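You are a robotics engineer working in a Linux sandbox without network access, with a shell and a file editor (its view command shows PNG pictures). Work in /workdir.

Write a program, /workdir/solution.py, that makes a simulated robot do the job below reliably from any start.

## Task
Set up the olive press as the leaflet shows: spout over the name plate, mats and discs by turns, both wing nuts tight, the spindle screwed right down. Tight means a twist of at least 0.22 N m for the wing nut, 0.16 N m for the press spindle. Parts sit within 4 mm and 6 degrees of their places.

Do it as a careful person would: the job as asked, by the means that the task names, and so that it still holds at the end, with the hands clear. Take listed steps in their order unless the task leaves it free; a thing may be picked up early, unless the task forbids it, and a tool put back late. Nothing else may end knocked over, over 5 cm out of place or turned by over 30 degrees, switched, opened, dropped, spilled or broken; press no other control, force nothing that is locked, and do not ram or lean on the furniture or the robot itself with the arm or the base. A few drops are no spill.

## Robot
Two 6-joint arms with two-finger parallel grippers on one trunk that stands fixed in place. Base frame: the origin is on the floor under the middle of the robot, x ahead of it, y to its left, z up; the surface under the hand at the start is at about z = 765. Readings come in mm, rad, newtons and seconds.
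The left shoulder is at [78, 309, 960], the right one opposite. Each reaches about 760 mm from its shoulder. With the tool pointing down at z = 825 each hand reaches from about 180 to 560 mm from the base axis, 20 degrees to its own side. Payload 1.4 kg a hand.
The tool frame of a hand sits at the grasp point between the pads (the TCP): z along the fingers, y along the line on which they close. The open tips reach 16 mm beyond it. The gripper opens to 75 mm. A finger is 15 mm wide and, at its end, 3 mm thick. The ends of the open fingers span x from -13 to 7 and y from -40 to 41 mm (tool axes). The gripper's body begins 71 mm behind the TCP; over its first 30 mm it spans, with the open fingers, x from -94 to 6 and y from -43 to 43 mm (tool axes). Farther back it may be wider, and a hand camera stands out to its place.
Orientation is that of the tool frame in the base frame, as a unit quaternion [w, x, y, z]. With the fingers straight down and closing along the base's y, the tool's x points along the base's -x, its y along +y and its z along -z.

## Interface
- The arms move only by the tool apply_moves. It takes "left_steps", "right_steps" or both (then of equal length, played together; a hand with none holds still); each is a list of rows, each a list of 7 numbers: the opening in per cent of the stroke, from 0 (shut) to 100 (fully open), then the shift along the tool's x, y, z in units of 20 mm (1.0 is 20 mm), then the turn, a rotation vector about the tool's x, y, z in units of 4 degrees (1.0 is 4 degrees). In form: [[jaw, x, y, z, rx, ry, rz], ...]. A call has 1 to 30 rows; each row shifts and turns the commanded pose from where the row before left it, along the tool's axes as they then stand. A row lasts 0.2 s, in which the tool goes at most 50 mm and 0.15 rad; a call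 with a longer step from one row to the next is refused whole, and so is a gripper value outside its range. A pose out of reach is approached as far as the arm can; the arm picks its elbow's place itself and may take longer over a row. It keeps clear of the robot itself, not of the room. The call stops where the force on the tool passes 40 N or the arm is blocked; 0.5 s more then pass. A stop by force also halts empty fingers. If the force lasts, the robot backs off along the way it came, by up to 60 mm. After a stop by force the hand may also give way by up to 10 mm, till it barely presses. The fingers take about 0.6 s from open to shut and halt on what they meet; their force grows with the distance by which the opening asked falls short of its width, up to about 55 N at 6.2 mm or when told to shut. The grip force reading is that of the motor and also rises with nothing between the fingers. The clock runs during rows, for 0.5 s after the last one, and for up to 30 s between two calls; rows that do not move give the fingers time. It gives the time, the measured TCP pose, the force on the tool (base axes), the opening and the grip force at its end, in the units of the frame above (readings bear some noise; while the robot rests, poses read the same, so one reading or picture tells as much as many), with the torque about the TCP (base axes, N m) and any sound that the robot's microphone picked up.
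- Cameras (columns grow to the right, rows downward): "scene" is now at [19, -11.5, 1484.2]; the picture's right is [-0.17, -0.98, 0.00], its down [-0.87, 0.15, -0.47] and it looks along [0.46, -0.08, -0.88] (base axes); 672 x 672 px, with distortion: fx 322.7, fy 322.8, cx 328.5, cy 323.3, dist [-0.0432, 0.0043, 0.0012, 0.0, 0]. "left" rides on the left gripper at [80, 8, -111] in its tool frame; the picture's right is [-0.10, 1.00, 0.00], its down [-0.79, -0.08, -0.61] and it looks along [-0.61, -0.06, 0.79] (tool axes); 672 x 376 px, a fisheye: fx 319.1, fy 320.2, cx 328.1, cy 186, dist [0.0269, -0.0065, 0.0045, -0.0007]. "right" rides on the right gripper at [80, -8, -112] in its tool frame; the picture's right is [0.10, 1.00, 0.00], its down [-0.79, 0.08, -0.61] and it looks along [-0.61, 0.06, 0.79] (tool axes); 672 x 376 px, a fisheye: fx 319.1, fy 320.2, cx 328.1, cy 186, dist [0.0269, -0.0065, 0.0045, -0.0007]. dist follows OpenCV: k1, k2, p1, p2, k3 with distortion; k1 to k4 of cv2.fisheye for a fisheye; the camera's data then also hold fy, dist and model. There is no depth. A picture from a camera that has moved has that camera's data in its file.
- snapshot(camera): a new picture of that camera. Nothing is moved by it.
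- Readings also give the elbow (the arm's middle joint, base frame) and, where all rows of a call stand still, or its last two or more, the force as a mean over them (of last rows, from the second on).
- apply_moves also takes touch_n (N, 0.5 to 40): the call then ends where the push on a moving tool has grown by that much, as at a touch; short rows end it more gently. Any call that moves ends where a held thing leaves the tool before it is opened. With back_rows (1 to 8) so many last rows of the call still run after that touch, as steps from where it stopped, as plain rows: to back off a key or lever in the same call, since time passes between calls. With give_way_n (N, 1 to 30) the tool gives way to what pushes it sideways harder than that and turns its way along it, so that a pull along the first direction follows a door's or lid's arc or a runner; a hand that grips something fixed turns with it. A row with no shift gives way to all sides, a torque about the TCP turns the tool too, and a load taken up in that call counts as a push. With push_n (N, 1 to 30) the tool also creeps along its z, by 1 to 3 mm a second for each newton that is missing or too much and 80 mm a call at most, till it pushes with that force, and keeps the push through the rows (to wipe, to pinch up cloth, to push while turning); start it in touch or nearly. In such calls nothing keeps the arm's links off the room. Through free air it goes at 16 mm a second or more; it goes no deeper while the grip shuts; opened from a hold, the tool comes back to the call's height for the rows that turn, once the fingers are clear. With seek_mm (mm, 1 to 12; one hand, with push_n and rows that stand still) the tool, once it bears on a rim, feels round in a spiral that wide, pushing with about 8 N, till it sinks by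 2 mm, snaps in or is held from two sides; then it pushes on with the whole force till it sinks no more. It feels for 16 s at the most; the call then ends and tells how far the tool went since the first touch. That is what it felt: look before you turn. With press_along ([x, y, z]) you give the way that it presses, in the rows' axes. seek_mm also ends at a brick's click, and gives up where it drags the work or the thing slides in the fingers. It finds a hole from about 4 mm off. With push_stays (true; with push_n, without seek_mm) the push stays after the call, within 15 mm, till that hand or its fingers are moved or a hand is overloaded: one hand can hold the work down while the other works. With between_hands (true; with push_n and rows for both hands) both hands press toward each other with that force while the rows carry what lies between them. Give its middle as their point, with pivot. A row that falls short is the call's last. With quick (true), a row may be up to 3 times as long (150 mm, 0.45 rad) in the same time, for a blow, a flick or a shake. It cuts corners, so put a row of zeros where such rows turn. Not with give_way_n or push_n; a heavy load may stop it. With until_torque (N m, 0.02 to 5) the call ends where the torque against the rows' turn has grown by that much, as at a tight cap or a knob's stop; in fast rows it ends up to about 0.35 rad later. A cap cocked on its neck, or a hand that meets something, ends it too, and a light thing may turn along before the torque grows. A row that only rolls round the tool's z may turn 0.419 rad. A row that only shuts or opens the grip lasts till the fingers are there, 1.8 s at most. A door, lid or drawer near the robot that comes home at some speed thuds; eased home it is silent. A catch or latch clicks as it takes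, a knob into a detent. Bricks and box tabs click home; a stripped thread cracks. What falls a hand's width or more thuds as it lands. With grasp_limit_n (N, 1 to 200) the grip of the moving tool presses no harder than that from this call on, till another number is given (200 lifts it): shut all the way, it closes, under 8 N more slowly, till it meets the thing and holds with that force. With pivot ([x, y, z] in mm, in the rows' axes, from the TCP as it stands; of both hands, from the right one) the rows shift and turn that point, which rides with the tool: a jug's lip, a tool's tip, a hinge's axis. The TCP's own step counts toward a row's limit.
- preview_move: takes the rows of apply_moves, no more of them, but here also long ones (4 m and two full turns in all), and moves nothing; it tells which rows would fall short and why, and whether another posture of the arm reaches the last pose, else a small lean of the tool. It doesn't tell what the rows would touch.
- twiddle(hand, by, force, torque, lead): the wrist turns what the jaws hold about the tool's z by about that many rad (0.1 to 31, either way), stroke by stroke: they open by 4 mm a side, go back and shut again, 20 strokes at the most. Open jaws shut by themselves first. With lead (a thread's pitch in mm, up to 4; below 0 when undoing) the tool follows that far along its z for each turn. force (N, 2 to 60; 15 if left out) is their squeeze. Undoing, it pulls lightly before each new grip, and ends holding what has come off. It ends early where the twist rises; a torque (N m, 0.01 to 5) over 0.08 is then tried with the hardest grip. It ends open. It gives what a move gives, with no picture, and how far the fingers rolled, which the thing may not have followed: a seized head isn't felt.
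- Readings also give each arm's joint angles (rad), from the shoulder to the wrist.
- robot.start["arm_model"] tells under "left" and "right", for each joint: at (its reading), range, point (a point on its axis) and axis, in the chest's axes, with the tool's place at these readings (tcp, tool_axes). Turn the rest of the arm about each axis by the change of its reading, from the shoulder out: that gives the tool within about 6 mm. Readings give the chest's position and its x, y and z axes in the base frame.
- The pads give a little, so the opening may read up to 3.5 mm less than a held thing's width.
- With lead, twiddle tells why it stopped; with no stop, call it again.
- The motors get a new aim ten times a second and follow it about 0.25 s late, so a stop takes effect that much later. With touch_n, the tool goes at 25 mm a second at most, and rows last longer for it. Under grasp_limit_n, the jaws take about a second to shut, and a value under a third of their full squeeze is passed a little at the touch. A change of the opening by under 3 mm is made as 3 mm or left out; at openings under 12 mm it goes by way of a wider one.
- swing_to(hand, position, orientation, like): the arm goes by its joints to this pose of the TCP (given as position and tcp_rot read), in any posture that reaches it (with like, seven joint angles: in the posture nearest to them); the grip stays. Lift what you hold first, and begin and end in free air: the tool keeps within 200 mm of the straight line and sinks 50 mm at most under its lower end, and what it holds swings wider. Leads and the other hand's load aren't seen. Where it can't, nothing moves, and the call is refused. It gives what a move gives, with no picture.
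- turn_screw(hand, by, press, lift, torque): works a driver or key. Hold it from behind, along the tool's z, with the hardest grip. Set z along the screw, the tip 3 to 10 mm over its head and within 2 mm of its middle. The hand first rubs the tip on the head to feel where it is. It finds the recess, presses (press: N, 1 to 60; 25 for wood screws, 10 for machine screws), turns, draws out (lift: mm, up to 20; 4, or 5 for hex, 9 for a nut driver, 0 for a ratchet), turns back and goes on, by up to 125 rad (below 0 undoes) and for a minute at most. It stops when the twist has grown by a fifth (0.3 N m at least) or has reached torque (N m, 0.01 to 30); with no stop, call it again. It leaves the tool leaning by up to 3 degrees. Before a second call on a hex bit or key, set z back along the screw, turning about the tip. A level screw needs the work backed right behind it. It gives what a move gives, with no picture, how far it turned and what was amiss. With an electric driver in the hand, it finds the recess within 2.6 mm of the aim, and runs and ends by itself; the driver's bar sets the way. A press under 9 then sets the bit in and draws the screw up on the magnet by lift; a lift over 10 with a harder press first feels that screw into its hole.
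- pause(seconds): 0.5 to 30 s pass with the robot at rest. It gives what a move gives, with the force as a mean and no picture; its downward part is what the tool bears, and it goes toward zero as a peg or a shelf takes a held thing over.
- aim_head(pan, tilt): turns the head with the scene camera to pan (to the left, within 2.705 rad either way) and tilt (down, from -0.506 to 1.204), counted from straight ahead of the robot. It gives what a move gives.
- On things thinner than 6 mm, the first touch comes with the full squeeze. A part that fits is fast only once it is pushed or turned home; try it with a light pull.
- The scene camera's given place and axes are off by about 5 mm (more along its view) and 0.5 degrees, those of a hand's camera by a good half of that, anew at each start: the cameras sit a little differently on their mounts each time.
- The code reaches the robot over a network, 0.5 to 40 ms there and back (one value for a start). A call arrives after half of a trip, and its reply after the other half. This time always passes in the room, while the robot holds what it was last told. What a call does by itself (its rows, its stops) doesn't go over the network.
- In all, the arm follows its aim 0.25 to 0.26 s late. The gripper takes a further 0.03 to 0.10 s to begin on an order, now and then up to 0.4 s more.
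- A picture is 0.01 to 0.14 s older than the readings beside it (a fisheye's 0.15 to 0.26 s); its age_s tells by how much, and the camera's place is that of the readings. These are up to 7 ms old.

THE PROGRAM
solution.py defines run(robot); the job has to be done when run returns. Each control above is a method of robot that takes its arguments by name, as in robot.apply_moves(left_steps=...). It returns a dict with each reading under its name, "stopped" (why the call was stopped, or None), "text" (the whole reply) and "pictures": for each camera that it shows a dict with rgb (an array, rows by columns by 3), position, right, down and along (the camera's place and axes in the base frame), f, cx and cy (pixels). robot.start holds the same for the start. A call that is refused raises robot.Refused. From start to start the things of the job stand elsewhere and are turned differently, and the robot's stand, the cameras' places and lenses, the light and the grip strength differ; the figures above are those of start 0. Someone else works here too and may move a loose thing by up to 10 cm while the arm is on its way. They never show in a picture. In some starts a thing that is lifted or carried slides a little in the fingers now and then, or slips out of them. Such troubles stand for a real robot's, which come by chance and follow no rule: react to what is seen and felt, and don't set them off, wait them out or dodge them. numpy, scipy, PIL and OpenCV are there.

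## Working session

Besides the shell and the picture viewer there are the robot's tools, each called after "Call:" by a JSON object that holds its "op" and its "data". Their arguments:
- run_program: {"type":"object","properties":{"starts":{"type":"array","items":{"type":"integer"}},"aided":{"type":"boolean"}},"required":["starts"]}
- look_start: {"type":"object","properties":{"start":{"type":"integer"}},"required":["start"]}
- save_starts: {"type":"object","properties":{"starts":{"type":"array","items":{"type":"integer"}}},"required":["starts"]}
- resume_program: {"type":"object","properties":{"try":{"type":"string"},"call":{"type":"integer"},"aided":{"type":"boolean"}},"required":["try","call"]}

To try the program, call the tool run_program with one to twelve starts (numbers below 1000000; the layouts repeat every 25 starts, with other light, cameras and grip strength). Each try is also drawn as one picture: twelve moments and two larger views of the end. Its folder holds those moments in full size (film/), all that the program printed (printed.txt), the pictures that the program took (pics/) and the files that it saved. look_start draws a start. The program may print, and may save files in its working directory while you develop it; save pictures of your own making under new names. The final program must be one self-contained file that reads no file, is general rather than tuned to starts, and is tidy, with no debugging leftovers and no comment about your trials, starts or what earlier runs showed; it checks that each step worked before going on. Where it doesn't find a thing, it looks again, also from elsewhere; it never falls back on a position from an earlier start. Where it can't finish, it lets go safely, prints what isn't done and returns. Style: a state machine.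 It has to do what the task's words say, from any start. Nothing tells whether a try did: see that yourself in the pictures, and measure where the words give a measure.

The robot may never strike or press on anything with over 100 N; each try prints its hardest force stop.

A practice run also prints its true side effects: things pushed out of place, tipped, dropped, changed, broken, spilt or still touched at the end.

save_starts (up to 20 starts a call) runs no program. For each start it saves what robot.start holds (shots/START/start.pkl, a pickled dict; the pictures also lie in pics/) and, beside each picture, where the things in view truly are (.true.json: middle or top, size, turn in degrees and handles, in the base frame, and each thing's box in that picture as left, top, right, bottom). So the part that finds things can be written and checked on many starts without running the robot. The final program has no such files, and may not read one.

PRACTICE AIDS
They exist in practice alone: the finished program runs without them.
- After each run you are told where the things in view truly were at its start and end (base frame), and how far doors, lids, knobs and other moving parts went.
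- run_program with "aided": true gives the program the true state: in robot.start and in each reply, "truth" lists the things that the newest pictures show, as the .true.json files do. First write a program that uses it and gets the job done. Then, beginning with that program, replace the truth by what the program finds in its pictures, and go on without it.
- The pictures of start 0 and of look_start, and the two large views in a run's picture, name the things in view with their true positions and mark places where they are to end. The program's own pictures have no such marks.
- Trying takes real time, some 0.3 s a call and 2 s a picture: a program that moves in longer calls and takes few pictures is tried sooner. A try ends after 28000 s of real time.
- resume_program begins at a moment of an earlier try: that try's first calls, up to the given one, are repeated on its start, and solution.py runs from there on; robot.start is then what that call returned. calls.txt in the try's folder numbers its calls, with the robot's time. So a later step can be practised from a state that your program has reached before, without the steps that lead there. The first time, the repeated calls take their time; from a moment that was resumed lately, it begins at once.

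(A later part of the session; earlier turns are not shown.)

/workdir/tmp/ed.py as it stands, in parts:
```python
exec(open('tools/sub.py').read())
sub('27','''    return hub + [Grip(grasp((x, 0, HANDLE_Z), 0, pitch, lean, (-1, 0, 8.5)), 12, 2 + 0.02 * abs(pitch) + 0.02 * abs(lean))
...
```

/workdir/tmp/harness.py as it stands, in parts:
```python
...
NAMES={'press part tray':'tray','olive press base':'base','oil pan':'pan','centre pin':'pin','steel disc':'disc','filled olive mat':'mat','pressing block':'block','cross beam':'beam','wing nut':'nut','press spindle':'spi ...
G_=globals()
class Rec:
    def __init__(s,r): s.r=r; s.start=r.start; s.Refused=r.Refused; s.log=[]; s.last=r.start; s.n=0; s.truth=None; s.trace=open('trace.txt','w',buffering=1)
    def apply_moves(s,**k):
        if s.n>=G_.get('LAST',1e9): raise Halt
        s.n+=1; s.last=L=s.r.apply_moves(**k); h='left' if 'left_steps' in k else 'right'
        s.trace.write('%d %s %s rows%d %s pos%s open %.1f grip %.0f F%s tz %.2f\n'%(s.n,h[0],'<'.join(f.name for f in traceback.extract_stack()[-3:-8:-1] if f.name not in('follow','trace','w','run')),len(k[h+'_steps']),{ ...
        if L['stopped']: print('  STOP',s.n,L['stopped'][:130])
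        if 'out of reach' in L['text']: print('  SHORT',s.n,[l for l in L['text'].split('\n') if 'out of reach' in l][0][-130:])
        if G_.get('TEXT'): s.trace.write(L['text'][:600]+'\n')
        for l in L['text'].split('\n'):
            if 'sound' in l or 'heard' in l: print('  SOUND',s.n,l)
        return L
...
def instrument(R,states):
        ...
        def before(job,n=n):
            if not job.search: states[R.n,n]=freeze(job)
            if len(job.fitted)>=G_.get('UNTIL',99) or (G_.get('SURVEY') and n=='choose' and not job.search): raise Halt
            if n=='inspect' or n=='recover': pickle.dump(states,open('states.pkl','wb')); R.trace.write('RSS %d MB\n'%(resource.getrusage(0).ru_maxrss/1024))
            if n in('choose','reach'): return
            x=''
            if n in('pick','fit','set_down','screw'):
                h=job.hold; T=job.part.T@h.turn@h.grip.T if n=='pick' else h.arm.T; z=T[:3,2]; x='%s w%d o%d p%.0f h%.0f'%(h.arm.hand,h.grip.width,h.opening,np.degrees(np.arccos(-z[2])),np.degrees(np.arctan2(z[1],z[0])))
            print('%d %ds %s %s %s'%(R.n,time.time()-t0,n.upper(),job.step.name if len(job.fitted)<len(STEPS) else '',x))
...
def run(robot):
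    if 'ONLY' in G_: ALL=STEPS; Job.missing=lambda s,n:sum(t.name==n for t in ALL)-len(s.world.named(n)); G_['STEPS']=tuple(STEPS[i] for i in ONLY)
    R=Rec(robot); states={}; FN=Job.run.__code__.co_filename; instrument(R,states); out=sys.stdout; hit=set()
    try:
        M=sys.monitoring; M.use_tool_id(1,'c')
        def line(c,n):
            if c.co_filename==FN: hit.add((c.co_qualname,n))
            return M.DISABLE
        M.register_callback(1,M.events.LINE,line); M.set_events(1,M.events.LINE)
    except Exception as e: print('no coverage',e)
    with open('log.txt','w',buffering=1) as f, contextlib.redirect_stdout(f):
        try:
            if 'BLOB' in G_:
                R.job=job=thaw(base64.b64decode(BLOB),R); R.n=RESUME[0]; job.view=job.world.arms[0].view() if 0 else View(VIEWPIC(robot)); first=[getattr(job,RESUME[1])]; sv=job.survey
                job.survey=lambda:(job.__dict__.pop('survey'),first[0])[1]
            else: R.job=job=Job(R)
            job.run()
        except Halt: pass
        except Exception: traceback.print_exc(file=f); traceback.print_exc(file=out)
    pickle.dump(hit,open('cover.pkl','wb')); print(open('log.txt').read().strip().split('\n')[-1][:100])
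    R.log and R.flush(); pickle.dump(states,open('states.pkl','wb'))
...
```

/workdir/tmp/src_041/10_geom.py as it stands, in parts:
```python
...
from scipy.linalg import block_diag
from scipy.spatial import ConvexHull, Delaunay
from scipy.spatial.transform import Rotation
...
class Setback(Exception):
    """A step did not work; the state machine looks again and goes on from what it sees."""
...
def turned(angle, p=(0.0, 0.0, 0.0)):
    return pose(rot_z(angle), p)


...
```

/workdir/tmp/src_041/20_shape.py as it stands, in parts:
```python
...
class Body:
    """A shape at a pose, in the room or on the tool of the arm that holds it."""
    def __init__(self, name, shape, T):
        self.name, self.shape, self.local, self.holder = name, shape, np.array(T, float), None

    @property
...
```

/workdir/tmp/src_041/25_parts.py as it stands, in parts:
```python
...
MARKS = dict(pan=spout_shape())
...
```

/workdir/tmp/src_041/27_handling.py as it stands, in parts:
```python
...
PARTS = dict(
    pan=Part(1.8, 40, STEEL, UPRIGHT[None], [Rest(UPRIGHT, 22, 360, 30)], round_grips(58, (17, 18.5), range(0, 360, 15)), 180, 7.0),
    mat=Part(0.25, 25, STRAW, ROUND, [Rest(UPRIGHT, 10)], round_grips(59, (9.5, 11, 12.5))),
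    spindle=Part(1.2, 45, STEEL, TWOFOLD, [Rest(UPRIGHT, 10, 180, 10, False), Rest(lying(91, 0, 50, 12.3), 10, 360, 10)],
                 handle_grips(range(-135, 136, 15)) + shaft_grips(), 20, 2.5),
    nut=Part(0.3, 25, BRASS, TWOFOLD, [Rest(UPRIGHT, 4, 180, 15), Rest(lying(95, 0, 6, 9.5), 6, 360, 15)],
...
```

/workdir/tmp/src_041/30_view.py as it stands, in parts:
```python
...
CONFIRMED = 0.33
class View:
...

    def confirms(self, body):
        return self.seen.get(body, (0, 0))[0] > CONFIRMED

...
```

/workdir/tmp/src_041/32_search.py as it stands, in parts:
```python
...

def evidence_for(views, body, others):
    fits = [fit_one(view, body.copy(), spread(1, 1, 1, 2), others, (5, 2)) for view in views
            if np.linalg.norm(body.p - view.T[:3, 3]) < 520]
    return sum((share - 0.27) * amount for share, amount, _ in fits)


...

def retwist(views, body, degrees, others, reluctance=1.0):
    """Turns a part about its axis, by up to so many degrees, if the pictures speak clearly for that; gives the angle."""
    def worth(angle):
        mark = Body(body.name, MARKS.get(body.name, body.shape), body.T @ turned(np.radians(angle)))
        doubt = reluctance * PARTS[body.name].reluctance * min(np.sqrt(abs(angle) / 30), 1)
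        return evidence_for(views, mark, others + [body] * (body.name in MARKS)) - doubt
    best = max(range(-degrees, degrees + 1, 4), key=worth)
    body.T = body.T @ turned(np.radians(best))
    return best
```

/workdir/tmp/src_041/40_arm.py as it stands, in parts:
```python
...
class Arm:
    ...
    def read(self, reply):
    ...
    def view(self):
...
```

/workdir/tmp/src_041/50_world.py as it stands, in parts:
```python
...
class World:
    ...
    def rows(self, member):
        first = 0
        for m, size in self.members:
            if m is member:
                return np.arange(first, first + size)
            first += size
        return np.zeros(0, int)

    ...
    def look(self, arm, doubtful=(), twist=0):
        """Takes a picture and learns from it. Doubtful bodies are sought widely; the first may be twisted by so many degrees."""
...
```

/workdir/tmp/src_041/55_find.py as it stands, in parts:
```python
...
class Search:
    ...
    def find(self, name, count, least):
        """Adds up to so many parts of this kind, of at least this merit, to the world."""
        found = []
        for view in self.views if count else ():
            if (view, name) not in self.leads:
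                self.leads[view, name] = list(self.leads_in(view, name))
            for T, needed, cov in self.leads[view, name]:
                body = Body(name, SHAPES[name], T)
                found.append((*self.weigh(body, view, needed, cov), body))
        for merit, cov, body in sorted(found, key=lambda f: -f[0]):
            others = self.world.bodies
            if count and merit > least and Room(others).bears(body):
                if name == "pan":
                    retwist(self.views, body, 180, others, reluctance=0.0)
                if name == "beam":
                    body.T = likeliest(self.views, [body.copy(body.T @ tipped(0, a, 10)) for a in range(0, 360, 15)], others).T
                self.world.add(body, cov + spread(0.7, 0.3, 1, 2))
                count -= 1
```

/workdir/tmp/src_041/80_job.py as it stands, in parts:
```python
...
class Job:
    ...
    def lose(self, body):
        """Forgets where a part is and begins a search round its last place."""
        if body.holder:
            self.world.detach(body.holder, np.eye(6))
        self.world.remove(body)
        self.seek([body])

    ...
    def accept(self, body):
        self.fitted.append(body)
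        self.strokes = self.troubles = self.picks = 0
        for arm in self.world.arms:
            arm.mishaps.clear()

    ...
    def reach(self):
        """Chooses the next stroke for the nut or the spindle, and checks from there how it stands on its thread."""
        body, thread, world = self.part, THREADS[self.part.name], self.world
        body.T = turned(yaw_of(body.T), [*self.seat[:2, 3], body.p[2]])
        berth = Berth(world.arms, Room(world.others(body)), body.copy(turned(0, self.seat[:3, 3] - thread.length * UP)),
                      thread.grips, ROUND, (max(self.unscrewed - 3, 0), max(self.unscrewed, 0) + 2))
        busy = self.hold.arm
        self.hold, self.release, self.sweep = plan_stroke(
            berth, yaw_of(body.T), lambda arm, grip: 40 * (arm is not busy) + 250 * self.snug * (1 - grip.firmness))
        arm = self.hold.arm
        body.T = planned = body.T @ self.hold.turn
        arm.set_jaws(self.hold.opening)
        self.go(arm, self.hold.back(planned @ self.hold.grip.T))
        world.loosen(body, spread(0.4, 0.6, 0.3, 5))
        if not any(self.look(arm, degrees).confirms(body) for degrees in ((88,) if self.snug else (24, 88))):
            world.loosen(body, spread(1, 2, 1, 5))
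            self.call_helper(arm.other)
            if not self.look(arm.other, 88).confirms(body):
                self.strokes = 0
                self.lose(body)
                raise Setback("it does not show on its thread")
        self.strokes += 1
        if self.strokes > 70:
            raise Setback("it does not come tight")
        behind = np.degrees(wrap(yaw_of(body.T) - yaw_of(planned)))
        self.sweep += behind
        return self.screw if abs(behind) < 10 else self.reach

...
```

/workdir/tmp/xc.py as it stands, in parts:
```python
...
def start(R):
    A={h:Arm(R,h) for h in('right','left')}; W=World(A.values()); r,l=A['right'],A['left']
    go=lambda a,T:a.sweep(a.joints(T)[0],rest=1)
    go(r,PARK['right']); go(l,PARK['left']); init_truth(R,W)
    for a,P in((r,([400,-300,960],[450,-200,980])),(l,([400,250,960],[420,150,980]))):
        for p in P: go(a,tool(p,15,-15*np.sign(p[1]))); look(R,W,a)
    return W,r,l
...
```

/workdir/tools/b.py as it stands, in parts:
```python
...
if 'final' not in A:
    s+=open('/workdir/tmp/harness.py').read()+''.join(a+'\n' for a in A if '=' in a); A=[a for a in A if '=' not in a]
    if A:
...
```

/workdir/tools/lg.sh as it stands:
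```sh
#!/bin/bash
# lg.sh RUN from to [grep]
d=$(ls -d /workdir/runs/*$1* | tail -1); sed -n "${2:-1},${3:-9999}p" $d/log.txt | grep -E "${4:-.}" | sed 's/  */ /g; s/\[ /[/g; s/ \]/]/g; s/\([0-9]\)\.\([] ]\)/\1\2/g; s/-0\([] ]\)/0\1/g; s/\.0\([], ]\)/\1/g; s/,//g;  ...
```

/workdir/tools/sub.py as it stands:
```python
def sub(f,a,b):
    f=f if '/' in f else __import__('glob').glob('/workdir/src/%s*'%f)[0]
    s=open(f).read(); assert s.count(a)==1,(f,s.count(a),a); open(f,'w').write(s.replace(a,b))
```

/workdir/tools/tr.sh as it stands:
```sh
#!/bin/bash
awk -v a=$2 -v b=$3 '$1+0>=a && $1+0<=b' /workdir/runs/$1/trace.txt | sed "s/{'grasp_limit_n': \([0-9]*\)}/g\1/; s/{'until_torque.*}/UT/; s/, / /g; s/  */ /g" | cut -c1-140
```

```bash
cd /workdir && python - <<'EOF'
exec(open('tools/sub.py').read())
s=open('src/32_search.py').read(); i=s.index('def retwist')
open('src/32_search.py','w').write(s[:i]+'''def retwist(views, body, degrees, others):
    """Turns a part about its axis, by up to so many degrees, if the pictures speak clearly for that; gives the angle.

    The evidence for a small mark, such as the spout, is added up from call to call.
    """
    angles, marked = np.arange(-degrees, degrees, 4), body.name in MARKS
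    marks = [Body(body.name, MARKS.get(body.name, body.shape), body.T @ turned(a)) for a in np.radians(angles)]
    evidence = np.array([evidence_for(views, mark, others + [body] * marked) for mark in marks])
    doubt = PARTS[body.name].reluctance * np.minimum(np.sqrt(np.abs(angles) / 30), 1)
    best = angles[np.argmax(evidence + body.votes - doubt)]
    if marked:
        body.votes = np.roll(0.8 * body.votes + maximum_filter1d(evidence, 9, mode="wrap"), -best // 4)
    body.T = body.T @ turned(np.radians(best))
    return best
''')
sub('10',"from scipy.spatial import ConvexHull","from scipy.ndimage import maximum_filter1d\nfrom scipy.spatial import ConvexHull")
sub('20',"        self.name, self.shape, self.local, self.holder = name, shape, np.array(T, float), None\n","        self.name, self.shape, self.local = name, shape, np.array(T, float)\n        self.holder, self.votes = None, 0.0\n")
sub('55',", others, reluctance=0.0)",", others)")
sub('27',"range(0, 360, 15)), 180, 7.0)","range(0, 360, 15)), 180, 3.0)")
sub('30','''    def confirms(self, body):
        return self.seen.get(body, (0, 0))[0] > CONFIRMED''','''    def confirms(self, body, least=CONFIRMED):
        return self.seen.get(body, (0, 0))[0] > least''')
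sub('80','''        if not any(self.look(arm, degrees).confirms(body) for degrees in ((88,) if self.snug else (24, 88))):
''','''        if self.snug or not self.look(arm, 24).confirms(body, 0.48):
            self.look(arm, 88)
        if not self.view.confirms(body):
''')
H='/workdir/tmp/harness.py'
sub(H,'''        s.n+=1; s.last=L=s.r.apply_moves(**k); h='left' if 'left_steps' in k else 'right'
''','''        h='left' if 'left_steps' in k else 'right'; j=getattr(s,'job',None); c=j and CH.get(len(j.fitted))
        if c and c[0]=='drop' and j.part and j.part.holder and j.part.holder.hand==h and c[1] in [f.name for f in traceback.extract_stack()]:
            del CH[len(j.fitted)]; rows=k[h+'_steps']; n=min(int(c[2]*len(rows))+1,26); o=min(100,(j.part.holder.opening+12)/.75)
            L=dict(s.r.apply_moves(**{h+'_steps':rows[:n]+[[o]+r[1:] for r in rows[n:n+1]]+[[o]+[0]*6,[0]*7]})); s.n+=1; s.last=L; L['stopped']='DROPPED %s at %s'%(c,L[h+'_position']); return L
        s.n+=1; s.last=L=s.r.apply_moves(**k)
''')
sub(H,"G_=globals()\n","G_=globals(); CH={}\n")
sub(H,"            if n in('choose','reach'): return\n",'''            c=CH.get(len(job.fitted))
            if c and c[0]!='drop' and c[1]==n:
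                del CH[len(job.fitted)]
                if c[0]=='astray': job.astray=True
                if c[0]=='lose': job.lose(job.part)
                if c[0]=='regrip': job.troubles=1
                if c[0]=='quit': job.troubles=99
                raise Setback('CHAOS %s'%(c,))
            if G_.get('CHAOS') and n=='choose' and job.strokes and not c and not job.astray and not job.search: job.accept(job.part)
            if n in('choose','reach'): return
''')
sub(H,"    R=Rec(robot); states={};",'''    if G_.get('CHAOS'):
        g=np.random.default_rng(int(np.asarray(robot.start['pictures']['left']['rgb']).sum()))
        for i in range(12):
            u=g.random()
            if u<(.3 if 2<=i<=6 or i in(9,10) else .5): CH[i]=('drop',str(g.choice(['pick','carry','fit'],p=[.15,.65,.2])),round(g.uniform(.2,1),2))
            elif u>1-.12*(CHAOS==1): CH[i]=[('astray','fit'),('astray','reach' if i>8 else 'pick'),('lose','inspect') if i<9 else ('regrip','fit'),('regrip','fit'),('regrip','fit')][g.integers(5)]
        if 11 not in CH and CHAOS==1: CH[11]=('quit','fit')
    R=Rec(robot); states={};''')
EOF
python tools/b.py CHAOS=1; tools/tr.sh 041_start152 197 201; grep -h "left the tool" runs/0[23]*/log.txt | grep Setback | cut -c1-50 | sort | uniq -c
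```

```text
197 l line<pick rows13 pos[441.9 240.0 817.2] open 56.4 grip 26 F[0.8 -0.2 -2.8] tz -0.03
199 l swing [-0.1 0. -0.1] open 56.4 
200 l travel<go<carry rows30 pos[457.5 191.7 836.0] open 28.1 grip 0 F[1.6 -0.5 -0.3] tz 0.06
201 l set_jaws<recover rows1 pos[457.4 191.9 835.9] open 74.2 grip 0 F[0.6 -0.7 -0.2] tz 0.02
      1 Setback with the beam: stopped in row 10 (left han
      1 Setback with the block: stopped in row 10 (right h
      1 Setback with the block: stopped in row 5 (right ha
      1 Setback with the mat: stopped in row 10 (left hand
      1 Setback with the mat: stopped in row 12 (right han
      1 Setback with the mat: stopped in row 6 (right hand
      1 Setback with the nut: stopped in row 10 (right han
      1 Setback with the nut: stopped in row 3 (right hand
      1 Setback with the nut: stopped in row 6 (right hand
      1 Setback with the nut: stopped in row 7 (right hand
      1 Setback with the pan: stopped in row 20 (right han
      1 Setback with the pan: stopped in row 24 (left hand
      2 Setback with the pan: stopped in row 4 (left hand)
      2 Setback with the pan: stopped in row 8 (left hand)
      7 Setback with the spindle: stopped in row 1 (right 
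      2 Setback with the spindle: stopped in row 6 (right 
```

Call:
{"op": "run_program", "data": {"starts": [100,101,102,103,104,105,106,107,109,113], "aided": true}}

```text
start 100: the program ran to its end; ended at 2826 s after 1133 calls; force stops 0; side effects: none; picture: runs/042_start100/film.png
truly, at the start (base frame, mm): olive press base middle [511.0, -60.0, 846.0], turned -90.0 degrees; oil pan middle [345.0, 235.0, 783.0], turned -18.0 degrees; centre pin middle [346.0, 129.0, 809.0], turned -88.0 degrees; steel disc middle [536.0, 140.0, 787.0], turned -88.0 degrees; filled olive mat middle [436.0, 136.0, 791.0], turned -88.0 degrees; steel disc middle [443.0, 237.0, 787.0], turned -88.0 degrees; filled olive mat middle [538.0, 240.0, 791.0], turned -88.0 degrees; filled olive mat middle [426.0, -238.0, 791.0], turned -91.0 degrees; cross beam middle [330.0, -306.0, 791.0], turned -91.0 degrees; pressing block middle [529.0, -357.0, 786.0], turned -91.0 degrees; wing nut middle [415.0, -316.0, 784.0], turned -21.0 degrees; wing nut middle [392.0, -364.0, 784.0], turned 168.0 degrees; press spindle middle [571.0, -277.0, 786.0], turned -128.0 degrees; press part tray middle [430.0, -308.0, 780.0], turned -91.0 degrees; press part tray middle [439.0, 202.0, 778.0], turned -88.0 degrees; wire napkin holder middle [630.0, 545.0, 811.0], turned 166.0 degrees
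truly, at the end (base frame, mm): olive press base middle [511.0, -60.0, 846.0], turned -90.0 degrees; oil pan middle [496.0, -60.0, 807.0], turned -90.0 degrees; centre pin middle [511.0, -60.0, 837.0], turned -70.0 degrees; steel disc middle [510.0, -61.0, 844.0], turned -95.0 degrees; steel disc middle [512.0, -60.0, 826.0], turned -177.0 degrees; filled olive mat middle [512.0, -61.0, 835.0], turned -166.0 degrees; filled olive mat middle [511.0, -60.0, 817.0], turned -71.0 degrees; cross beam middle [330.0, -306.0, 791.0], turned -91.0 degrees; pressing block middle [529.0, -357.0, 786.0], turned -91.0 degrees; wing nut middle [415.0, -316.0, 784.0], turned -21.0 degrees; wing nut middle [392.0, -364.0, 784.0], turned 168.0 degrees; press spindle middle [571.0, -277.0, 786.0], turned -128.0 degrees; press part tray middle [430.0, -308.0, 780.0], turned -91.0 degrees; press part tray middle [439.0, 202.0, 778.0], turned -88.0 degrees; wire napkin holder middle [630.0, 545.0, 811.0], turned 166.0 degrees; white napkin middle [630.0, 545.0, 778.0], its own corners [[723.0, 600.0, 777.0], [717.0, 602.0, 778.0], [718.0, 597.0, 779.0], [718.0, 595.0, 780.0]], 27% lying open
Not done: mat, block, beam, nut, nut, spindle.

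start 101: the program ran to its end; ended at 3835 s after 1252 calls; force stops 0; side effects: press block on the floor; picture: runs/042_start101/film.png
truly, at the start (base frame, mm): olive press base middle [511.0, -60.0, 846.0], turned -90.0 degrees; oil pan middle [333.0, 232.0, 783.0], turned -20.0 degrees; centre pin middle [330.0, 126.0, 809.0], turned -90.0 degrees; steel disc middle [520.0, 129.0, 787.0], turned -90.0 degrees; filled olive mat middle [420.0, 130.0, 791.0], turned -90.0 degrees; steel disc middle [431.0, 230.0, 787.0], turned -90.0 degrees; filled olive mat middle [526.0, 229.0, 791.0], turned -90.0 degrees; filled olive mat middle [426.0, -238.0, 791.0], turned -91.0 degrees; cross beam middle [330.0, -306.0, 791.0], turned -91.0 degrees; pressing block middle [640.0, -352.0, 778.0], turned -125.0 degrees; wing nut middle [465.0, -325.0, 784.0], turned -70.0 degrees; wing nut middle [383.0, -398.0, 784.0], turned -127.0 degrees; press spindle middle [531.0, -250.0, 803.0], turned -81.0 degrees; press part tray middle [430.0, -308.0, 780.0], turned -91.0 degrees; press part tray middle [426.0, 195.0, 778.0], turned -90.0 degrees; wire napkin holder middle [630.0, 545.0, 811.0], turned 166.0 degrees
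truly, at the end (base frame, mm): olive press base middle [511.0, -60.0, 846.0], turned -90.0 degrees; oil pan middle [495.0, -61.0, 807.0], turned -90.0 degrees; centre pin middle [404.0, -115.0, 801.0], turned -61.0 degrees; steel disc middle [404.0, -115.0, 780.0], turned 61.0 degrees; filled olive mat middle [403.0, -114.0, 789.0], turned -104.0 degrees; steel disc middle [404.0, -116.0, 798.0], turned -58.0 degrees; filled olive mat middle [403.0, -114.0, 771.0], turned -90.0 degrees; filled olive mat middle [404.0, -116.0, 807.0], turned 147.0 degrees; cross beam middle [510.0, -59.0, 907.0], turned -90.0 degrees; pressing block middle [246.0, 108.0, 13.0], turned -168.0 degrees; wing nut middle [511.0, 15.0, 937.0], turned 11.0 degrees; wing nut middle [511.0, -135.0, 936.0], turned 172.0 degrees; press spindle middle [511.0, -59.0, 906.0], turned -131.0 degrees; press part tray middle [430.0, -308.0, 780.0], turned -91.0 degrees; press part tray middle [425.0, 195.0, 778.0], turned -91.0 degrees; wire napkin holder middle [630.0, 545.0, 811.0], turned 166.0 degrees
Not done: spindle.

start 102: the program ran to its end; ended at 4467 s after 1431 calls; force stops 0; side effects: none; picture: runs/042_start102/film.png
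truly, at the start (base frame, mm): olive press base middle [511.0, -60.0, 846.0], turned -90.0 degrees; oil pan middle [344.0, 237.0, 783.0], turned -19.0 degrees; centre pin middle [343.0, 131.0, 809.0], turned -89.0 degrees; steel disc middle [533.0, 138.0, 787.0], turned -89.0 degrees; filled olive mat middle [433.0, 137.0, 791.0], turned -89.0 degrees; steel disc middle [442.0, 237.0, 787.0], turned -89.0 degrees; filled olive mat middle [537.0, 238.0, 791.0], turned -89.0 degrees; filled olive mat middle [426.0, -238.0, 791.0], turned -91.0 degrees; cross beam middle [313.0, -327.0, 791.0], turned 77.0 degrees; pressing block middle [616.0, -320.0, 778.0], turned -175.0 degrees; wing nut middle [389.0, -307.0, 784.0], turned 91.0 degrees; wing nut middle [485.0, -406.0, 784.0], turned 167.0 degrees; press spindle middle [531.0, -250.0, 803.0], turned -81.0 degrees; press part tray middle [430.0, -308.0, 780.0], turned -91.0 degrees; press part tray middle [438.0, 202.0, 778.0], turned -89.0 degrees; wire napkin holder middle [630.0, 545.0, 811.0], turned 166.0 degrees
truly, at the end (base frame, mm): olive press base middle [511.0, -60.0, 846.0], turned -90.0 degrees; oil pan middle [496.0, -61.0, 807.0], turned -90.0 degrees; steel disc middle [511.0, -60.0, 844.0], turned -93.0 degrees; filled olive mat middle [510.0, -60.0, 835.0], turned -148.0 degrees; steel disc middle [511.0, -61.0, 826.0], turned -166.0 degrees; filled olive mat middle [510.0, -60.0, 853.0], turned -163.0 degrees; filled olive mat middle [510.0, -61.0, 817.0], turned -32.0 degrees; cross beam middle [510.0, -60.0, 907.0], turned -90.0 degrees; pressing block middle [511.0, -59.0, 873.0], turned 145.0 degrees; wing nut middle [511.0, 15.0, 936.0], turned 160.0 degrees; wing nut middle [511.0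, -135.0, 936.0], turned -169.0 degrees; press spindle middle [510.0, -60.0, 916.0], turned -136.0 degrees; press part tray middle [426.0, -309.0, 780.0], turned -91.0 degrees; press part tray middle [438.0, 202.0, 778.0], turned -89.0 degrees; wire napkin holder middle [630.0, 545.0, 811.0], turned 166.0 degrees; white napkin middle [630.0, 545.0, 778.0], its own corners [[723.0, 600.0, 777.0], [717.0, 602.0, 778.0], [718.0, 597.0, 779.0], [718.0, 595.0, 780.0]], 27% lying open
Not done: spindle.

start 103: the program ran to its end; ended at 1399 s after 567 calls; force stops 0; side effects: none; picture: runs/042_start103/film.png
truly, at the start (base frame, mm): olive press base middle [511.0, -60.0, 846.0], turned -90.0 degrees; oil pan middle [349.0, 230.0, 783.0], turned -21.0 degrees; centre pin middle [345.0, 124.0, 809.0], turned -91.0 degrees; steel disc middle [535.0, 125.0, 787.0], turned -91.0 degrees; filled olive mat middle [435.0, 127.0, 791.0], turned -91.0 degrees; steel disc middle [447.0, 227.0, 787.0], turned -91.0 degrees; filled olive mat middle [542.0, 225.0, 791.0], turned -91.0 degrees; filled olive mat middle [426.0, -238.0, 791.0], turned -91.0 degrees; cross beam middle [251.0, -340.0, 781.0], turned -92.0 degrees; pressing block middle [529.0, -357.0, 786.0], turned -91.0 degrees; wing nut middle [392.0, -327.0, 784.0], turned 99.0 degrees; wing nut middle [406.0, -395.0, 784.0], turned -112.0 degrees; press spindle middle [531.0, -250.0, 803.0], turned -81.0 degrees; press part tray middle [430.0, -308.0, 780.0], turned -91.0 degrees; press part tray middle [441.0, 192.0, 778.0], turned -91.0 degrees; wire napkin holder middle [630.0, 545.0, 811.0], turned 166.0 degrees
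truly, at the end (base frame, mm): olive press base middle [511.0, -60.0, 846.0], turned -90.0 degrees; oil pan middle [496.0, -60.0, 807.0], turned -91.0 degrees; steel disc middle [511.0, -60.0, 826.0], turned -99.0 degrees; filled olive mat middle [511.0, -60.0, 853.0], turned -88.0 degrees; steel disc middle [512.0, -60.0, 844.0], turned 147.0 degrees; filled olive mat middle [512.0, -61.0, 835.0], turned -159.0 degrees; filled olive mat middle [511.0, -60.0, 817.0], turned -23.0 degrees; cross beam middle [511.0, -61.0, 907.0], turned 90.0 degrees; pressing block middle [511.0, -59.0, 873.0], turned -41.0 degrees; wing nut middle [511.0, 15.0, 936.0], turned 159.0 degrees; wing nut middle [511.0, -135.0, 936.0], turned -179.0 degrees; press spindle middle [510.0, -61.0, 943.0], turned -117.0 degrees; press part tray middle [430.0, -308.0, 780.0], turned -91.0 degrees; press part tray middle [441.0, 191.0, 778.0], turned -91.0 degrees; wire napkin holder middle [630.0, 545.0, 811.0], turned 166.0 degrees; white napkin middle [630.0, 545.0, 778.0], its own corners [[723.0, 600.0, 777.0], [717.0, 602.0, 778.0], [718.0, 597.0, 779.0], [718.0, 595.0, 780.0]], 27% lying open
Not done: spindle.

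start 104: the program ran to its end; ended at 2279 s after 584 calls; force stops 0; side effects: none; picture: runs/042_start104/film.png
truly, at the start (base frame, mm): olive press base middle [511.0, -60.0, 846.0], turned -90.0 degrees; oil pan middle [347.0, 224.0, 783.0], turned -20.0 degrees; centre pin middle [345.0, 118.0, 809.0], turned -90.0 degrees; steel disc middle [535.0, 124.0, 787.0], turned -90.0 degrees; filled olive mat middle [435.0, 124.0, 791.0], turned -90.0 degrees; steel disc middle [445.0, 224.0, 787.0], turned -90.0 degrees; filled olive mat middle [540.0, 224.0, 791.0], turned -90.0 degrees; filled olive mat middle [426.0, -238.0, 791.0], turned -91.0 degrees; cross beam middle [330.0, -306.0, 791.0], turned -91.0 degrees; pressing block middle [529.0, -357.0, 786.0], turned -91.0 degrees; wing nut middle [445.0, -375.0, 784.0], turned 144.0 degrees; wing nut middle [395.0, -408.0, 785.0], turned 77.0 degrees; press spindle middle [564.0, -261.0, 785.0], turned -5.0 degrees; press part tray middle [440.0, 189.0, 778.0], turned -90.0 degrees; press part tray middle [430.0, -308.0, 780.0], turned -91.0 degrees
truly, at the end (base frame, mm): olive press base middle [511.0, -60.0, 846.0], turned -90.0 degrees; oil pan middle [496.0, -60.0, 807.0], turned -89.0 degrees; centre pin middle [515.0, 93.0, 782.0], turned 31.0 degrees; steel disc middle [536.0, 125.0, 787.0], turned -91.0 degrees; filled olive mat middle [436.0, 124.0, 791.0], turned -90.0 degrees; steel disc middle [445.0, 224.0, 787.0], turned -90.0 degrees; filled olive mat middle [540.0, 224.0, 791.0], turned -90.0 degrees; filled olive mat middle [426.0, -238.0, 791.0], turned -91.0 degrees; cross beam middle [330.0, -306.0, 791.0], turned -91.0 degrees; pressing block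 middle [529.0, -357.0, 786.0], turned -91.0 degrees; wing nut middle [445.0, -375.0, 784.0], turned 144.0 degrees; wing nut middle [395.0, -408.0, 785.0], turned 77.0 degrees; press spindle middle [564.0, -261.0, 785.0], turned -5.0 degrees; press part tray middle [430.0, -308.0, 780.0], turned -91.0 degrees; press part tray middle [440.0, 189.0, 778.0], turned -90.0 degrees; wire napkin holder middle [630.0, 545.0, 811.0], turned 166.0 degrees
Not done: pin, mat, disc, mat, disc, mat, block, beam, nut, nut, spindle.

start 105: the program ran to its end; ended at 2812 s after 730 calls; force stops 0; side effects: none; picture: runs/042_start105/film.png
truly, at the start (base frame, mm): olive press base middle [545.0, -6.0, 846.0], turned -90.0 degrees; oil pan middle [381.0, 277.0, 783.0], turned -20.0 degrees; centre pin middle [380.0, 171.0, 809.0], turned -90.0 degrees; steel disc middle [570.0, 176.0, 787.0], turned -90.0 degrees; filled olive mat middle [470.0, 176.0, 791.0], turned -90.0 degrees; steel disc middle [480.0, 276.0, 787.0], turned -90.0 degrees; filled olive mat middle [575.0, 276.0, 791.0], turned -90.0 degrees; filled olive mat middle [476.0, -188.0, 791.0], turned -91.0 degrees; cross beam middle [375.0, -367.0, 788.0], turned 92.0 degrees; pressing block middle [579.0, -307.0, 786.0], turned -91.0 degrees; wing nut middle [465.0, -266.0, 784.0], turned -21.0 degrees; wing nut middle [485.0, -343.0, 784.0], turned 92.0 degrees; press spindle middle [581.0, -200.0, 803.0], turned -81.0 degrees; press part tray middle [475.0, 241.0, 778.0], turned -90.0 degrees; press part tray middle [480.0, -258.0, 780.0], turned -91.0 degrees
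truly, at the end (base frame, mm): olive press base middle [545.0, -6.0, 846.0], turned -90.0 degrees; oil pan middle [530.0, -6.0, 807.0], turned -90.0 degrees; centre pin middle [552.0, 5.0, 817.0], turned 37.0 degrees; steel disc middle [570.0, 176.0, 787.0], turned -90.0 degrees; filled olive mat middle [470.0, 176.0, 791.0], turned -90.0 degrees; steel disc middle [480.0, 276.0, 787.0], turned -90.0 degrees; filled olive mat middle [575.0, 276.0, 791.0], turned -90.0 degrees; filled olive mat middle [476.0, -188.0, 791.0], turned -91.0 degrees; cross beam middle [375.0, -367.0, 788.0], turned 92.0 degrees; pressing block middle [579.0, -307.0, 786.0], turned -91.0 degrees; wing nut middle [421.0, -345.0, 784.0], turned -16.0 degrees; wing nut middle [485.0, -343.0, 784.0], turned 92.0 degrees; press spindle middle [581.0, -200.0, 803.0], turned -81.0 degrees; press part tray middle [480.0, -258.0, 780.0], turned -91.0 degrees; press part tray middle [475.0, 241.0, 778.0], turned -90.0 degrees
Not done: pin, mat, disc, mat, disc, mat, block, beam, nut, nut, spindle.

start 106: the program ran to its end; ended at 1416 s after 582 calls; force stops 0; side effects: none; picture: runs/042_start106/film.png
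truly, at the start (base frame, mm): olive press base middle [511.0, -60.0, 846.0], turned -90.0 degrees; oil pan middle [332.0, 228.0, 783.0], turned -20.0 degrees; centre pin middle [330.0, 122.0, 809.0], turned -90.0 degrees; steel disc middle [520.0, 128.0, 787.0], turned -90.0 degrees; filled olive mat middle [420.0, 127.0, 791.0], turned -90.0 degrees; steel disc middle [430.0, 227.0, 787.0], turned -90.0 degrees; filled olive mat middle [525.0, 228.0, 791.0], turned -90.0 degrees; filled olive mat middle [426.0, -238.0, 791.0], turned -91.0 degrees; cross beam middle [330.0, -306.0, 791.0], turned -91.0 degrees; pressing block middle [632.0, -361.0, 778.0], turned -59.0 degrees; wing nut middle [443.0, -323.0, 784.0], turned 30.0 degrees; wing nut middle [422.0, -412.0, 784.0], turned 166.0 degrees; press spindle middle [577.0, -231.0, 786.0], turned -59.0 degrees; press part tray middle [430.0, -308.0, 780.0], turned -91.0 degrees; press part tray middle [425.0, 192.0, 778.0], turned -90.0 degrees; wire napkin holder middle [630.0, 545.0, 811.0], turned 166.0 degrees
truly, at the end (base frame, mm): olive press base middle [510.0, -60.0, 846.0], turned -90.0 degrees; oil pan middle [495.0, -60.0, 807.0], turned -91.0 degrees; steel disc middle [510.0, -61.0, 826.0], turned -110.0 degrees; filled olive mat middle [510.0, -59.0, 835.0], turned -152.0 degrees; steel disc middle [509.0, -59.0, 844.0], turned -20.0 degrees; filled olive mat middle [510.0, -59.0, 854.0], turned -180.0 degrees; filled olive mat middle [511.0, -60.0, 817.0], turned -162.0 degrees; cross beam middle [511.0, -60.0, 907.0], turned -90.0 degrees; pressing block middle [510.0, -59.0, 873.0], turned -28.0 degrees; wing nut middle [511.0, 15.0, 936.0], turned -21.0 degrees; wing nut middle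 [510.0, -135.0, 936.0], turned -169.0 degrees; press spindle middle [511.0, -60.0, 942.0], turned 71.0 degrees; press part tray middle [428.0, -309.0, 780.0], turned -91.0 degrees; press part tray middle [425.0, 192.0, 778.0], turned -90.0 degrees; wire napkin holder middle [630.0, 545.0, 811.0], turned 166.0 degrees; white napkin middle [630.0, 545.0, 778.0], its own corners [[723.0, 600.0, 777.0], [717.0, 602.0, 778.0], [718.0, 597.0, 779.0], [718.0, 595.0, 780.0]], 27% lying open
The press is set up.

start 107: the program ran to its end; ended at 1279 s after 519 calls; force stops 0; side effects: none; picture: runs/042_start107/film.png
truly, at the start (base frame, mm): olive press base middle [511.0, -60.0, 846.0], turned -90.0 degrees; oil pan middle [338.0, 224.0, 783.0], turned -16.0 degrees; centre pin middle [343.0, 118.0, 809.0], turned -86.0 degrees; steel disc middle [532.0, 136.0, 787.0], turned -86.0 degrees; filled olive mat middle [432.0, 129.0, 791.0], turned -86.0 degrees; steel disc middle [436.0, 230.0, 787.0], turned -86.0 degrees; filled olive mat middle [530.0, 236.0, 791.0], turned -86.0 degrees; filled olive mat middle [426.0, -238.0, 791.0], turned -91.0 degrees; cross beam middle [350.0, -352.0, 790.0], turned 92.0 degrees; pressing block middle [529.0, -357.0, 786.0], turned -91.0 degrees; wing nut middle [424.0, -294.0, 784.0], turned 4.0 degrees; wing nut middle [464.0, -409.0, 784.0], turned -90.0 degrees; press spindle middle [531.0, -250.0, 803.0], turned -81.0 degrees; press part tray middle [430.0, -308.0, 780.0], turned -91.0 degrees; press part tray middle [433.0, 194.0, 778.0], turned -86.0 degrees; wire napkin holder middle [630.0, 545.0, 811.0], turned 166.0 degrees
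truly, at the end (base frame, mm): olive press base middle [511.0, -60.0, 846.0], turned -90.0 degrees; oil pan middle [496.0, -60.0, 807.0], turned -90.0 degrees; steel disc middle [512.0, -59.0, 826.0], turned -37.0 degrees; filled olive mat middle [513.0, -59.0, 835.0], turned -168.0 degrees; steel disc middle [513.0, -60.0, 844.0], turned -166.0 degrees; filled olive mat middle [511.0, -59.0, 853.0], turned -175.0 degrees; filled olive mat middle [512.0, -59.0, 817.0], turned -142.0 degrees; cross beam middle [511.0, -60.0, 907.0], turned -90.0 degrees; pressing block middle [512.0, -61.0, 873.0], turned -53.0 degrees; wing nut middle [512.0, -135.0, 936.0], turned 11.0 degrees; wing nut middle [511.0, 15.0, 936.0], turned -20.0 degrees; press spindle middle [511.0, -60.0, 942.0], turned -118.0 degrees; press part tray middle [431.0, -308.0, 780.0], turned -91.0 degrees; press part tray middle [433.0, 194.0, 778.0], turned -86.0 degrees; wire napkin holder middle [630.0, 545.0, 811.0], turned 166.0 degrees; white napkin middle [630.0, 545.0, 778.0], its own corners [[723.0, 600.0, 777.0], [717.0, 602.0, 778.0], [718.0, 597.0, 779.0], [718.0, 595.0, 780.0]], 27% lying open
The press is set up.

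start 109: the program ran to its end; ended at 1438 s after 581 calls; force stops 0; side effects: none; picture: runs/042_start109/film.png
truly, at the start (base frame, mm): olive press base middle [508.0, -62.0, 846.0], turned -91.0 degrees; oil pan middle [338.0, 225.0, 783.0], turned -20.0 degrees; centre pin middle [337.0, 119.0, 809.0], turned -90.0 degrees; steel disc middle [527.0, 126.0, 787.0], turned -90.0 degrees; filled olive mat middle [427.0, 125.0, 791.0], turned -90.0 degrees; steel disc middle [436.0, 225.0, 787.0], turned -90.0 degrees; filled olive mat middle [531.0, 226.0, 791.0], turned -90.0 degrees; filled olive mat middle [426.0, -238.0, 791.0], turned -91.0 degrees; cross beam middle [286.0, -375.0, 788.0], turned 89.0 degrees; pressing block middle [638.0, -355.0, 778.0], turned 172.0 degrees; wing nut middle [412.0, -327.0, 784.0], turned 35.0 degrees; wing nut middle [415.0, -397.0, 784.0], turned -134.0 degrees; press spindle middle [531.0, -250.0, 803.0], turned -81.0 degrees; press part tray middle [430.0, -308.0, 780.0], turned -91.0 degrees; press part tray middle [431.0, 190.0, 778.0], turned -90.0 degrees; wire napkin holder middle [630.0, 545.0, 811.0], turned 166.0 degrees
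truly, at the end (base frame, mm): olive press base middle [509.0, -62.0, 846.0], turned -91.0 degrees; oil pan middle [493.0, -62.0, 807.0], turned -91.0 degrees; steel disc middle [507.0, -62.0, 844.0], turned 152.0 degrees; filled olive mat middle [508.0, -63.0, 835.0], turned -91.0 degrees; steel disc middle [508.0, -63.0, 826.0], turned -121.0 degrees; filled olive mat middle [508.0, -61.0, 853.0], turned -54.0 degrees; filled olive mat middle [508.0, -62.0, 817.0], turned -75.0 degrees; cross beam middle [509.0, -63.0, 907.0], turned -92.0 degrees; pressing block middle [508.0, -61.0, 873.0], turned -147.0 degrees; wing nut middle [510.0, 13.0, 936.0], turned -21.0 degrees; wing nut middle [507.0, -137.0, 936.0], turned -180.0 degrees; press spindle middle [509.0, -63.0, 942.0], turned 69.0 degrees; press part tray middle [430.0, -308.0, 780.0], turned -91.0 degrees; press part tray middle [431.0, 190.0, 778.0], turned -90.0 degrees; wire napkin holder middle [630.0, 545.0, 811.0], turned 166.0 degrees; white napkin middle [630.0, 545.0, 778.0], its own corners [[723.0, 600.0, 777.0], [717.0, 602.0, 778.0], [718.0, 597.0, 779.0], [718.0, 595.0, 780.0]], 27% lying open
The press is set up.

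start 113: the program ran to its end; ended at 1841 s after 664 calls; force stops 0; side effects: none; picture: runs/042_start113/film.png
truly, at the start (base frame, mm): olive press base middle [511.0, -60.0, 846.0], turned -90.0 degrees; oil pan middle [335.0, 239.0, 783.0], turned -19.0 degrees; centre pin middle [336.0, 133.0, 809.0], turned -89.0 degrees; steel disc middle [525.0, 142.0, 787.0], turned -89.0 degrees; filled olive mat middle [425.0, 140.0, 791.0], turned -89.0 degrees; steel disc middle [433.0, 240.0, 787.0], turned -89.0 degrees; filled olive mat middle [528.0, 242.0, 791.0], turned -89.0 degrees; filled olive mat middle [426.0, -238.0, 791.0], turned -91.0 degrees; cross beam middle [290.0, -352.0, 788.0], turned 93.0 degrees; pressing block middle [546.0, -322.0, 786.0], turned -163.0 degrees; wing nut middle [437.0, -316.0, 784.0], turned 144.0 degrees; wing nut middle [369.0, -331.0, 784.0], turned 143.0 degrees; press spindle middle [557.0, -225.0, 803.0], turned 25.0 degrees; press part tray middle [430.0, -308.0, 780.0], turned -91.0 degrees; press part tray middle [429.0, 205.0, 778.0], turned -89.0 degrees; wire napkin holder middle [630.0, 545.0, 811.0], turned 166.0 degrees
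truly, at the end (base frame, mm): olive press base middle [511.0, -60.0, 846.0], turned -90.0 degrees; oil pan middle [497.0, -61.0, 807.0], turned -90.0 degrees; centre pin middle [512.0, -60.0, 837.0], turned -62.0 degrees; steel disc middle [512.0, -60.0, 826.0], turned -175.0 degrees; filled olive mat middle [426.0, 140.0, 791.0], turned -89.0 degrees; steel disc middle [511.0, -61.0, 831.0], turned 81.0 degrees; filled olive mat middle [528.0, 242.0, 791.0], turned -89.0 degrees; filled olive mat middle [511.0, -60.0, 817.0], turned -43.0 degrees; cross beam middle [290.0, -352.0, 788.0], turned 93.0 degrees; pressing block middle [546.0, -322.0, 786.0], turned -163.0 degrees; wing nut middle [437.0, -316.0, 784.0], turned 144.0 degrees; wing nut middle [369.0, -331.0, 784.0], turned 143.0 degrees; press spindle middle [557.0, -225.0, 803.0], turned 25.0 degrees; press part tray middle [430.0, -308.0, 780.0], turned -91.0 degrees; press part tray middle [429.0, 205.0, 778.0], turned -89.0 degrees; wire napkin holder middle [630.0, 545.0, 811.0], turned 166.0 degrees
Not done: disc, mat, disc, mat, block, beam, nut, nut, spindle.
```

```bash
cd /workdir; grep -l Traceback runs/042*/log.txt; for d in runs/042*; do echo "== $d"; grep -n Setback $d/log.txt | sed 's/Setback with the //; s/  */ /g; s/\.[0-9]\([],]\)/\1/g; s/[(),]//g; s/'"'"'//g; s/DROPPED drop/DROP/; s/; the commanded.*//' | cut -c1-62 | awk -F: '{k=$2 $3; if(k==p){printf "+"} else {printf " | %s",$0}; p=k}' | cut -c1-900; echo; done
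```

```text
== runs/042_start100
 | 26:pan: DROP carry 0.78 at [472 -59 866]. | 85:mat: DROP carry 0.45 at [428 -62 944]. | 132:disc: DROP fit 0.93 at [514 -52 892]. | 197:mat: it is nowhere to be seen.+++++++++++++

== runs/042_start101
 | 71:disc: CHAOS regrip fit. | 92:mat: DROP pick 0.56 at [426 117 820]. | 134:block: CHAOS astray pick. | 164:beam: DROP carry 0.29 at [435 -143 899]. | 206:nut: CHAOS regrip fit. | 229:spindle: DROP pick 0.6 at [532 -250 868]. | 269:spindle: it does not go onto the beam. | 274:spindle: the right arm fell short. | 289:spindle: it is not where it was. | 335:spindle: it does not go onto the beam.+ | 414:spindle: it is not on its seat. | 444:spindle: it is not where it was. | 472:spindle: no grip takes it to its seat. | 502:spindle: it lies otherwise than it seemed. | 506:spindle: it is not where it was.+ | 564:spindle: no grip takes it to its seat.+

== runs/042_start102
 | 38:pin: DROP carry 0.8 at [511 -53 916]. | 84:disc: DROP fit 0.72 at [507 -60 901]. | 146:block: DROP fit 0.52 at [511 -54 914]. | 169:beam: DROP carry 0.95 at [513 -35 964]. | 220:spindle: DROP carry 0.47 at [492 -180 1058]. | 264:spindle: it does not go onto the beam.++++ | 459:spindle: it is not on its seat. | 489:spindle: it is not where it was.++++ | 639:spindle: the fingers shut to 0 mm not 12. | 643:spindle: it is not where it was.

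== runs/042_start103
 | 36:pin: DROP pick 0.37 at [347 122 867]. | 71:disc: DROP carry 0.46 at [458 33 917]. | 96:mat: DROP carry 0.9 at [509 -61 901]. | 128:mat: something is in the fingers way. | 146:mat: DROP fit 0.22 at [508 -64 899]. | 167:block: DROP pick 0.51 at [528 -357 818]. | 200:beam: CHAOS lose inspect. | 251:spindle: CHAOS quit fit.

== runs/042_start104
 | 38:pin: DROP carry 0.56 at [499 -39 932]. | 52:pin: no grip takes it to its seat.+ | 76:pin: the fingers shut to 0 mm not 12. | 78:pin: no grip takes it to its seat.+++ | 188:pin: it is not where it was. | 216:pin: no grip takes it to its seat.+++ | 330:pin: the base or a tray is not where it was.

== runs/042_start105
 | 29:pan: DROP fit 0.25 at [545 -7 847]. | 52:pin: DROP carry 0.57 at [536 9 924]. | 80:pin: no grip takes it to its seat.++++++++++++

== runs/042_start106
 | 28:pan: CHAOS lose inspect. | 67:mat: CHAOS lose inspect. | 105:mat: DROP fit 0.23 at [508 -60 897]. | 207:spindle: DROP carry 0.57 at [585 -155 959].

== runs/042_start107
 | 36:pin: DROP carry 0.9 at [508 -53 890]. | 51:mat: DROP carry 0.52 at [401 -49 965]. | 77:disc: DROP fit 0.61 at [513 -54 897]. | 102:mat: DROP carry 0.65 at [467 -52 930]. | 201:spindle: DROP carry 0.42 at [502 -186 1035].

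== runs/042_start109
 | 36:pin: DROP carry 0.21 at [381 79 880]. | 63:mat: DROP carry 0.47 at [386 -63 967]. | 110:disc: DROP carry 0.54 at [412 1 975]. | 133:mat: DROP carry 0.28 at [523 79 944]. | 170:beam: DROP carry 0.58 at [350 -254 909]. | 178:beam: the left arm fell short. | 225:spindle: DROP carry 0.27 at [509 -201 1005].

== runs/042_start113
 | 21:pan: CHAOS astray pick. | 60:pin: DROP carry 0.49 at [482 -20 912]. | 110:disc: it sits 3.5 mm and 1.2 degrees off. | 124:disc: it sits 4.1 mm and 0.4 degrees off. | 138:disc: it sits 4.5 mm and 2.5 degrees off. | 158:disc: it sits 4.7 mm and 0.2 degrees off. | 164:disc: stopped in row 8 right hand: the held thing left the | 188:disc: it sits 3.8 mm and 0.6 degrees off. | 204:disc: the fingers shut to 11 mm not 59. | 208:disc: it lies otherwise than it seemed. | 222:disc: it sits 3.9 mm and 0.2 degrees off. | 248:disc: the fingers shut to 11 mm not 59. | 262:disc: it sits 4.1 mm and 0.1 degrees off. | 276:disc: it sits 4.8 mm and 0.2 degrees off. | 315:disc: it sits 3.8 mm and 1.3 degrees off. | 329:disc: it sits 3.6 mm and 0.4 degrees off.
```

```bash
cd /workdir && W=120 tools/lg.sh 042_start113 1 110 'found|PICK|SURVEY|Setb|mat [0-9]|closed' 
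```

```text
0 0s SURVEY pan 
 found pan [339.1 255.3 773.5] y72 t0.4
 found mat [428.3 -237.1 783.9] y0 t1.7
 found mat [425 141.9 784.8] y0 t2.0
 found mat [528.5 244.9 784.1] y0 t0.8
 found nut [437.9 -315.6 772.7] y145 t3.7
 found nut [370 -330.3 772.1] y144 t3.4
 found block [547.4 -322.2 772.6] y0 t0.2
 found beam [291.4 -351.9 778.2] y3 t0.5
 found disc [432 242.5 786] y0 t1.7
 found pin [335.5 134.9 772.9] y0 t0.6
 found spindle [560.4 -226.3 771.5] y25 t1.6
 found disc [526.9 143.7 785.8] y0 t6.7
Setback with the pan: CHAOS ('astray' 'pick').
23 418s SURVEY pan 
 found pan [339 254.5 773.7] y68 t0.3
 found mat [427.5 -235.8 783.5] y0 t1.9
 found mat [424.7 141.2 785.2] y0 t1.3
 found mat [528.5 244.1 784] y0 t0.7
 found nut [436.8 -314.4 772.7] y145 t3.9
 found nut [368.7 -329 772.5] y144 t4.7
 found block [545.6 -321.5 772.9] y0 t0.2
 found beam [290.3 -350.4 778.5] y3 t0.5
 found disc [432.3 241.7 785.6] y0 t1.9
 found disc [529.7 140.9 783] y0 t7.1
 found pin [335.2 134.4 773.1] y0 t0.5
 found spindle [556.9 -224.3 772.8] y25 t0.7
46 558s PICK pan left w58 o74 p30 h71
 closed 59.3 miss [0 0.1 1.4]
76 659s PICK pin right w12 o28 p20 h20
 closed 10.9 miss [-0.7 0.3 0.2]
Setback with the pin: DROPPED ('drop' 'carry' 0.49) at [482.8 -20.5 912.5].
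 found pin [468.8 -4 797.5] y2 t0.8
112 775s PICK pin right w12 o28 p20 h21
 closed 10.9 miss [-0.5 -0.8 -0.3]
138 851s PICK mat right w59 o75 p20 h-40
 [31]r mat 0.82/158 d0.5/0.2 [426.5 -236.8 785] y-40 t0.4 T [426 -238] z785 y-91 t0 pin 0.39/18 [0.1 -0.3]
 closed 58.9 miss [-0.8 0.4 0.9]
 [32]r mat 0.72/152 d0.5/0.8 [425.5 -237.8 807.5] y-40 t0.9 T [425 -239] z807 y-91 t1
 [33]r mat 0.75/152 d0.8/0.8 [510.6 -58.9 884.3] y9 t0.5 T [510 -60] z884 y-42 t0 pin 0.63/20 [0.5 -0.8]
 [34]l mat 0.40/29 d0.3/0 [510.4 -59 884.4] y9 t0.5 T [510 -60] z884 y-42 t0 pin 0.76/30 [0.4 -0.9]
 [35]l mat 0.48/68 d1.2/0.6 [510.7 -58.7 812] y10 t0.4 T [511 -61] z811 y-41 t0 pin 0.44/11 [0.7 -0.3]
 [36]r mat 0.70/143 d0.6/0.4 [511.1 -59.1 811.8] y10 t0.3 T [511 -61] z811 y-41 t0 pin 0.66/47 [0.6 -0.4]
171 951s PICK disc left w59 o75 p31 h14
 closed 57.3 miss [0.9 0.1 0.9]
Setback with the disc: it sits 3.5 mm and 1.2 degrees off.
```

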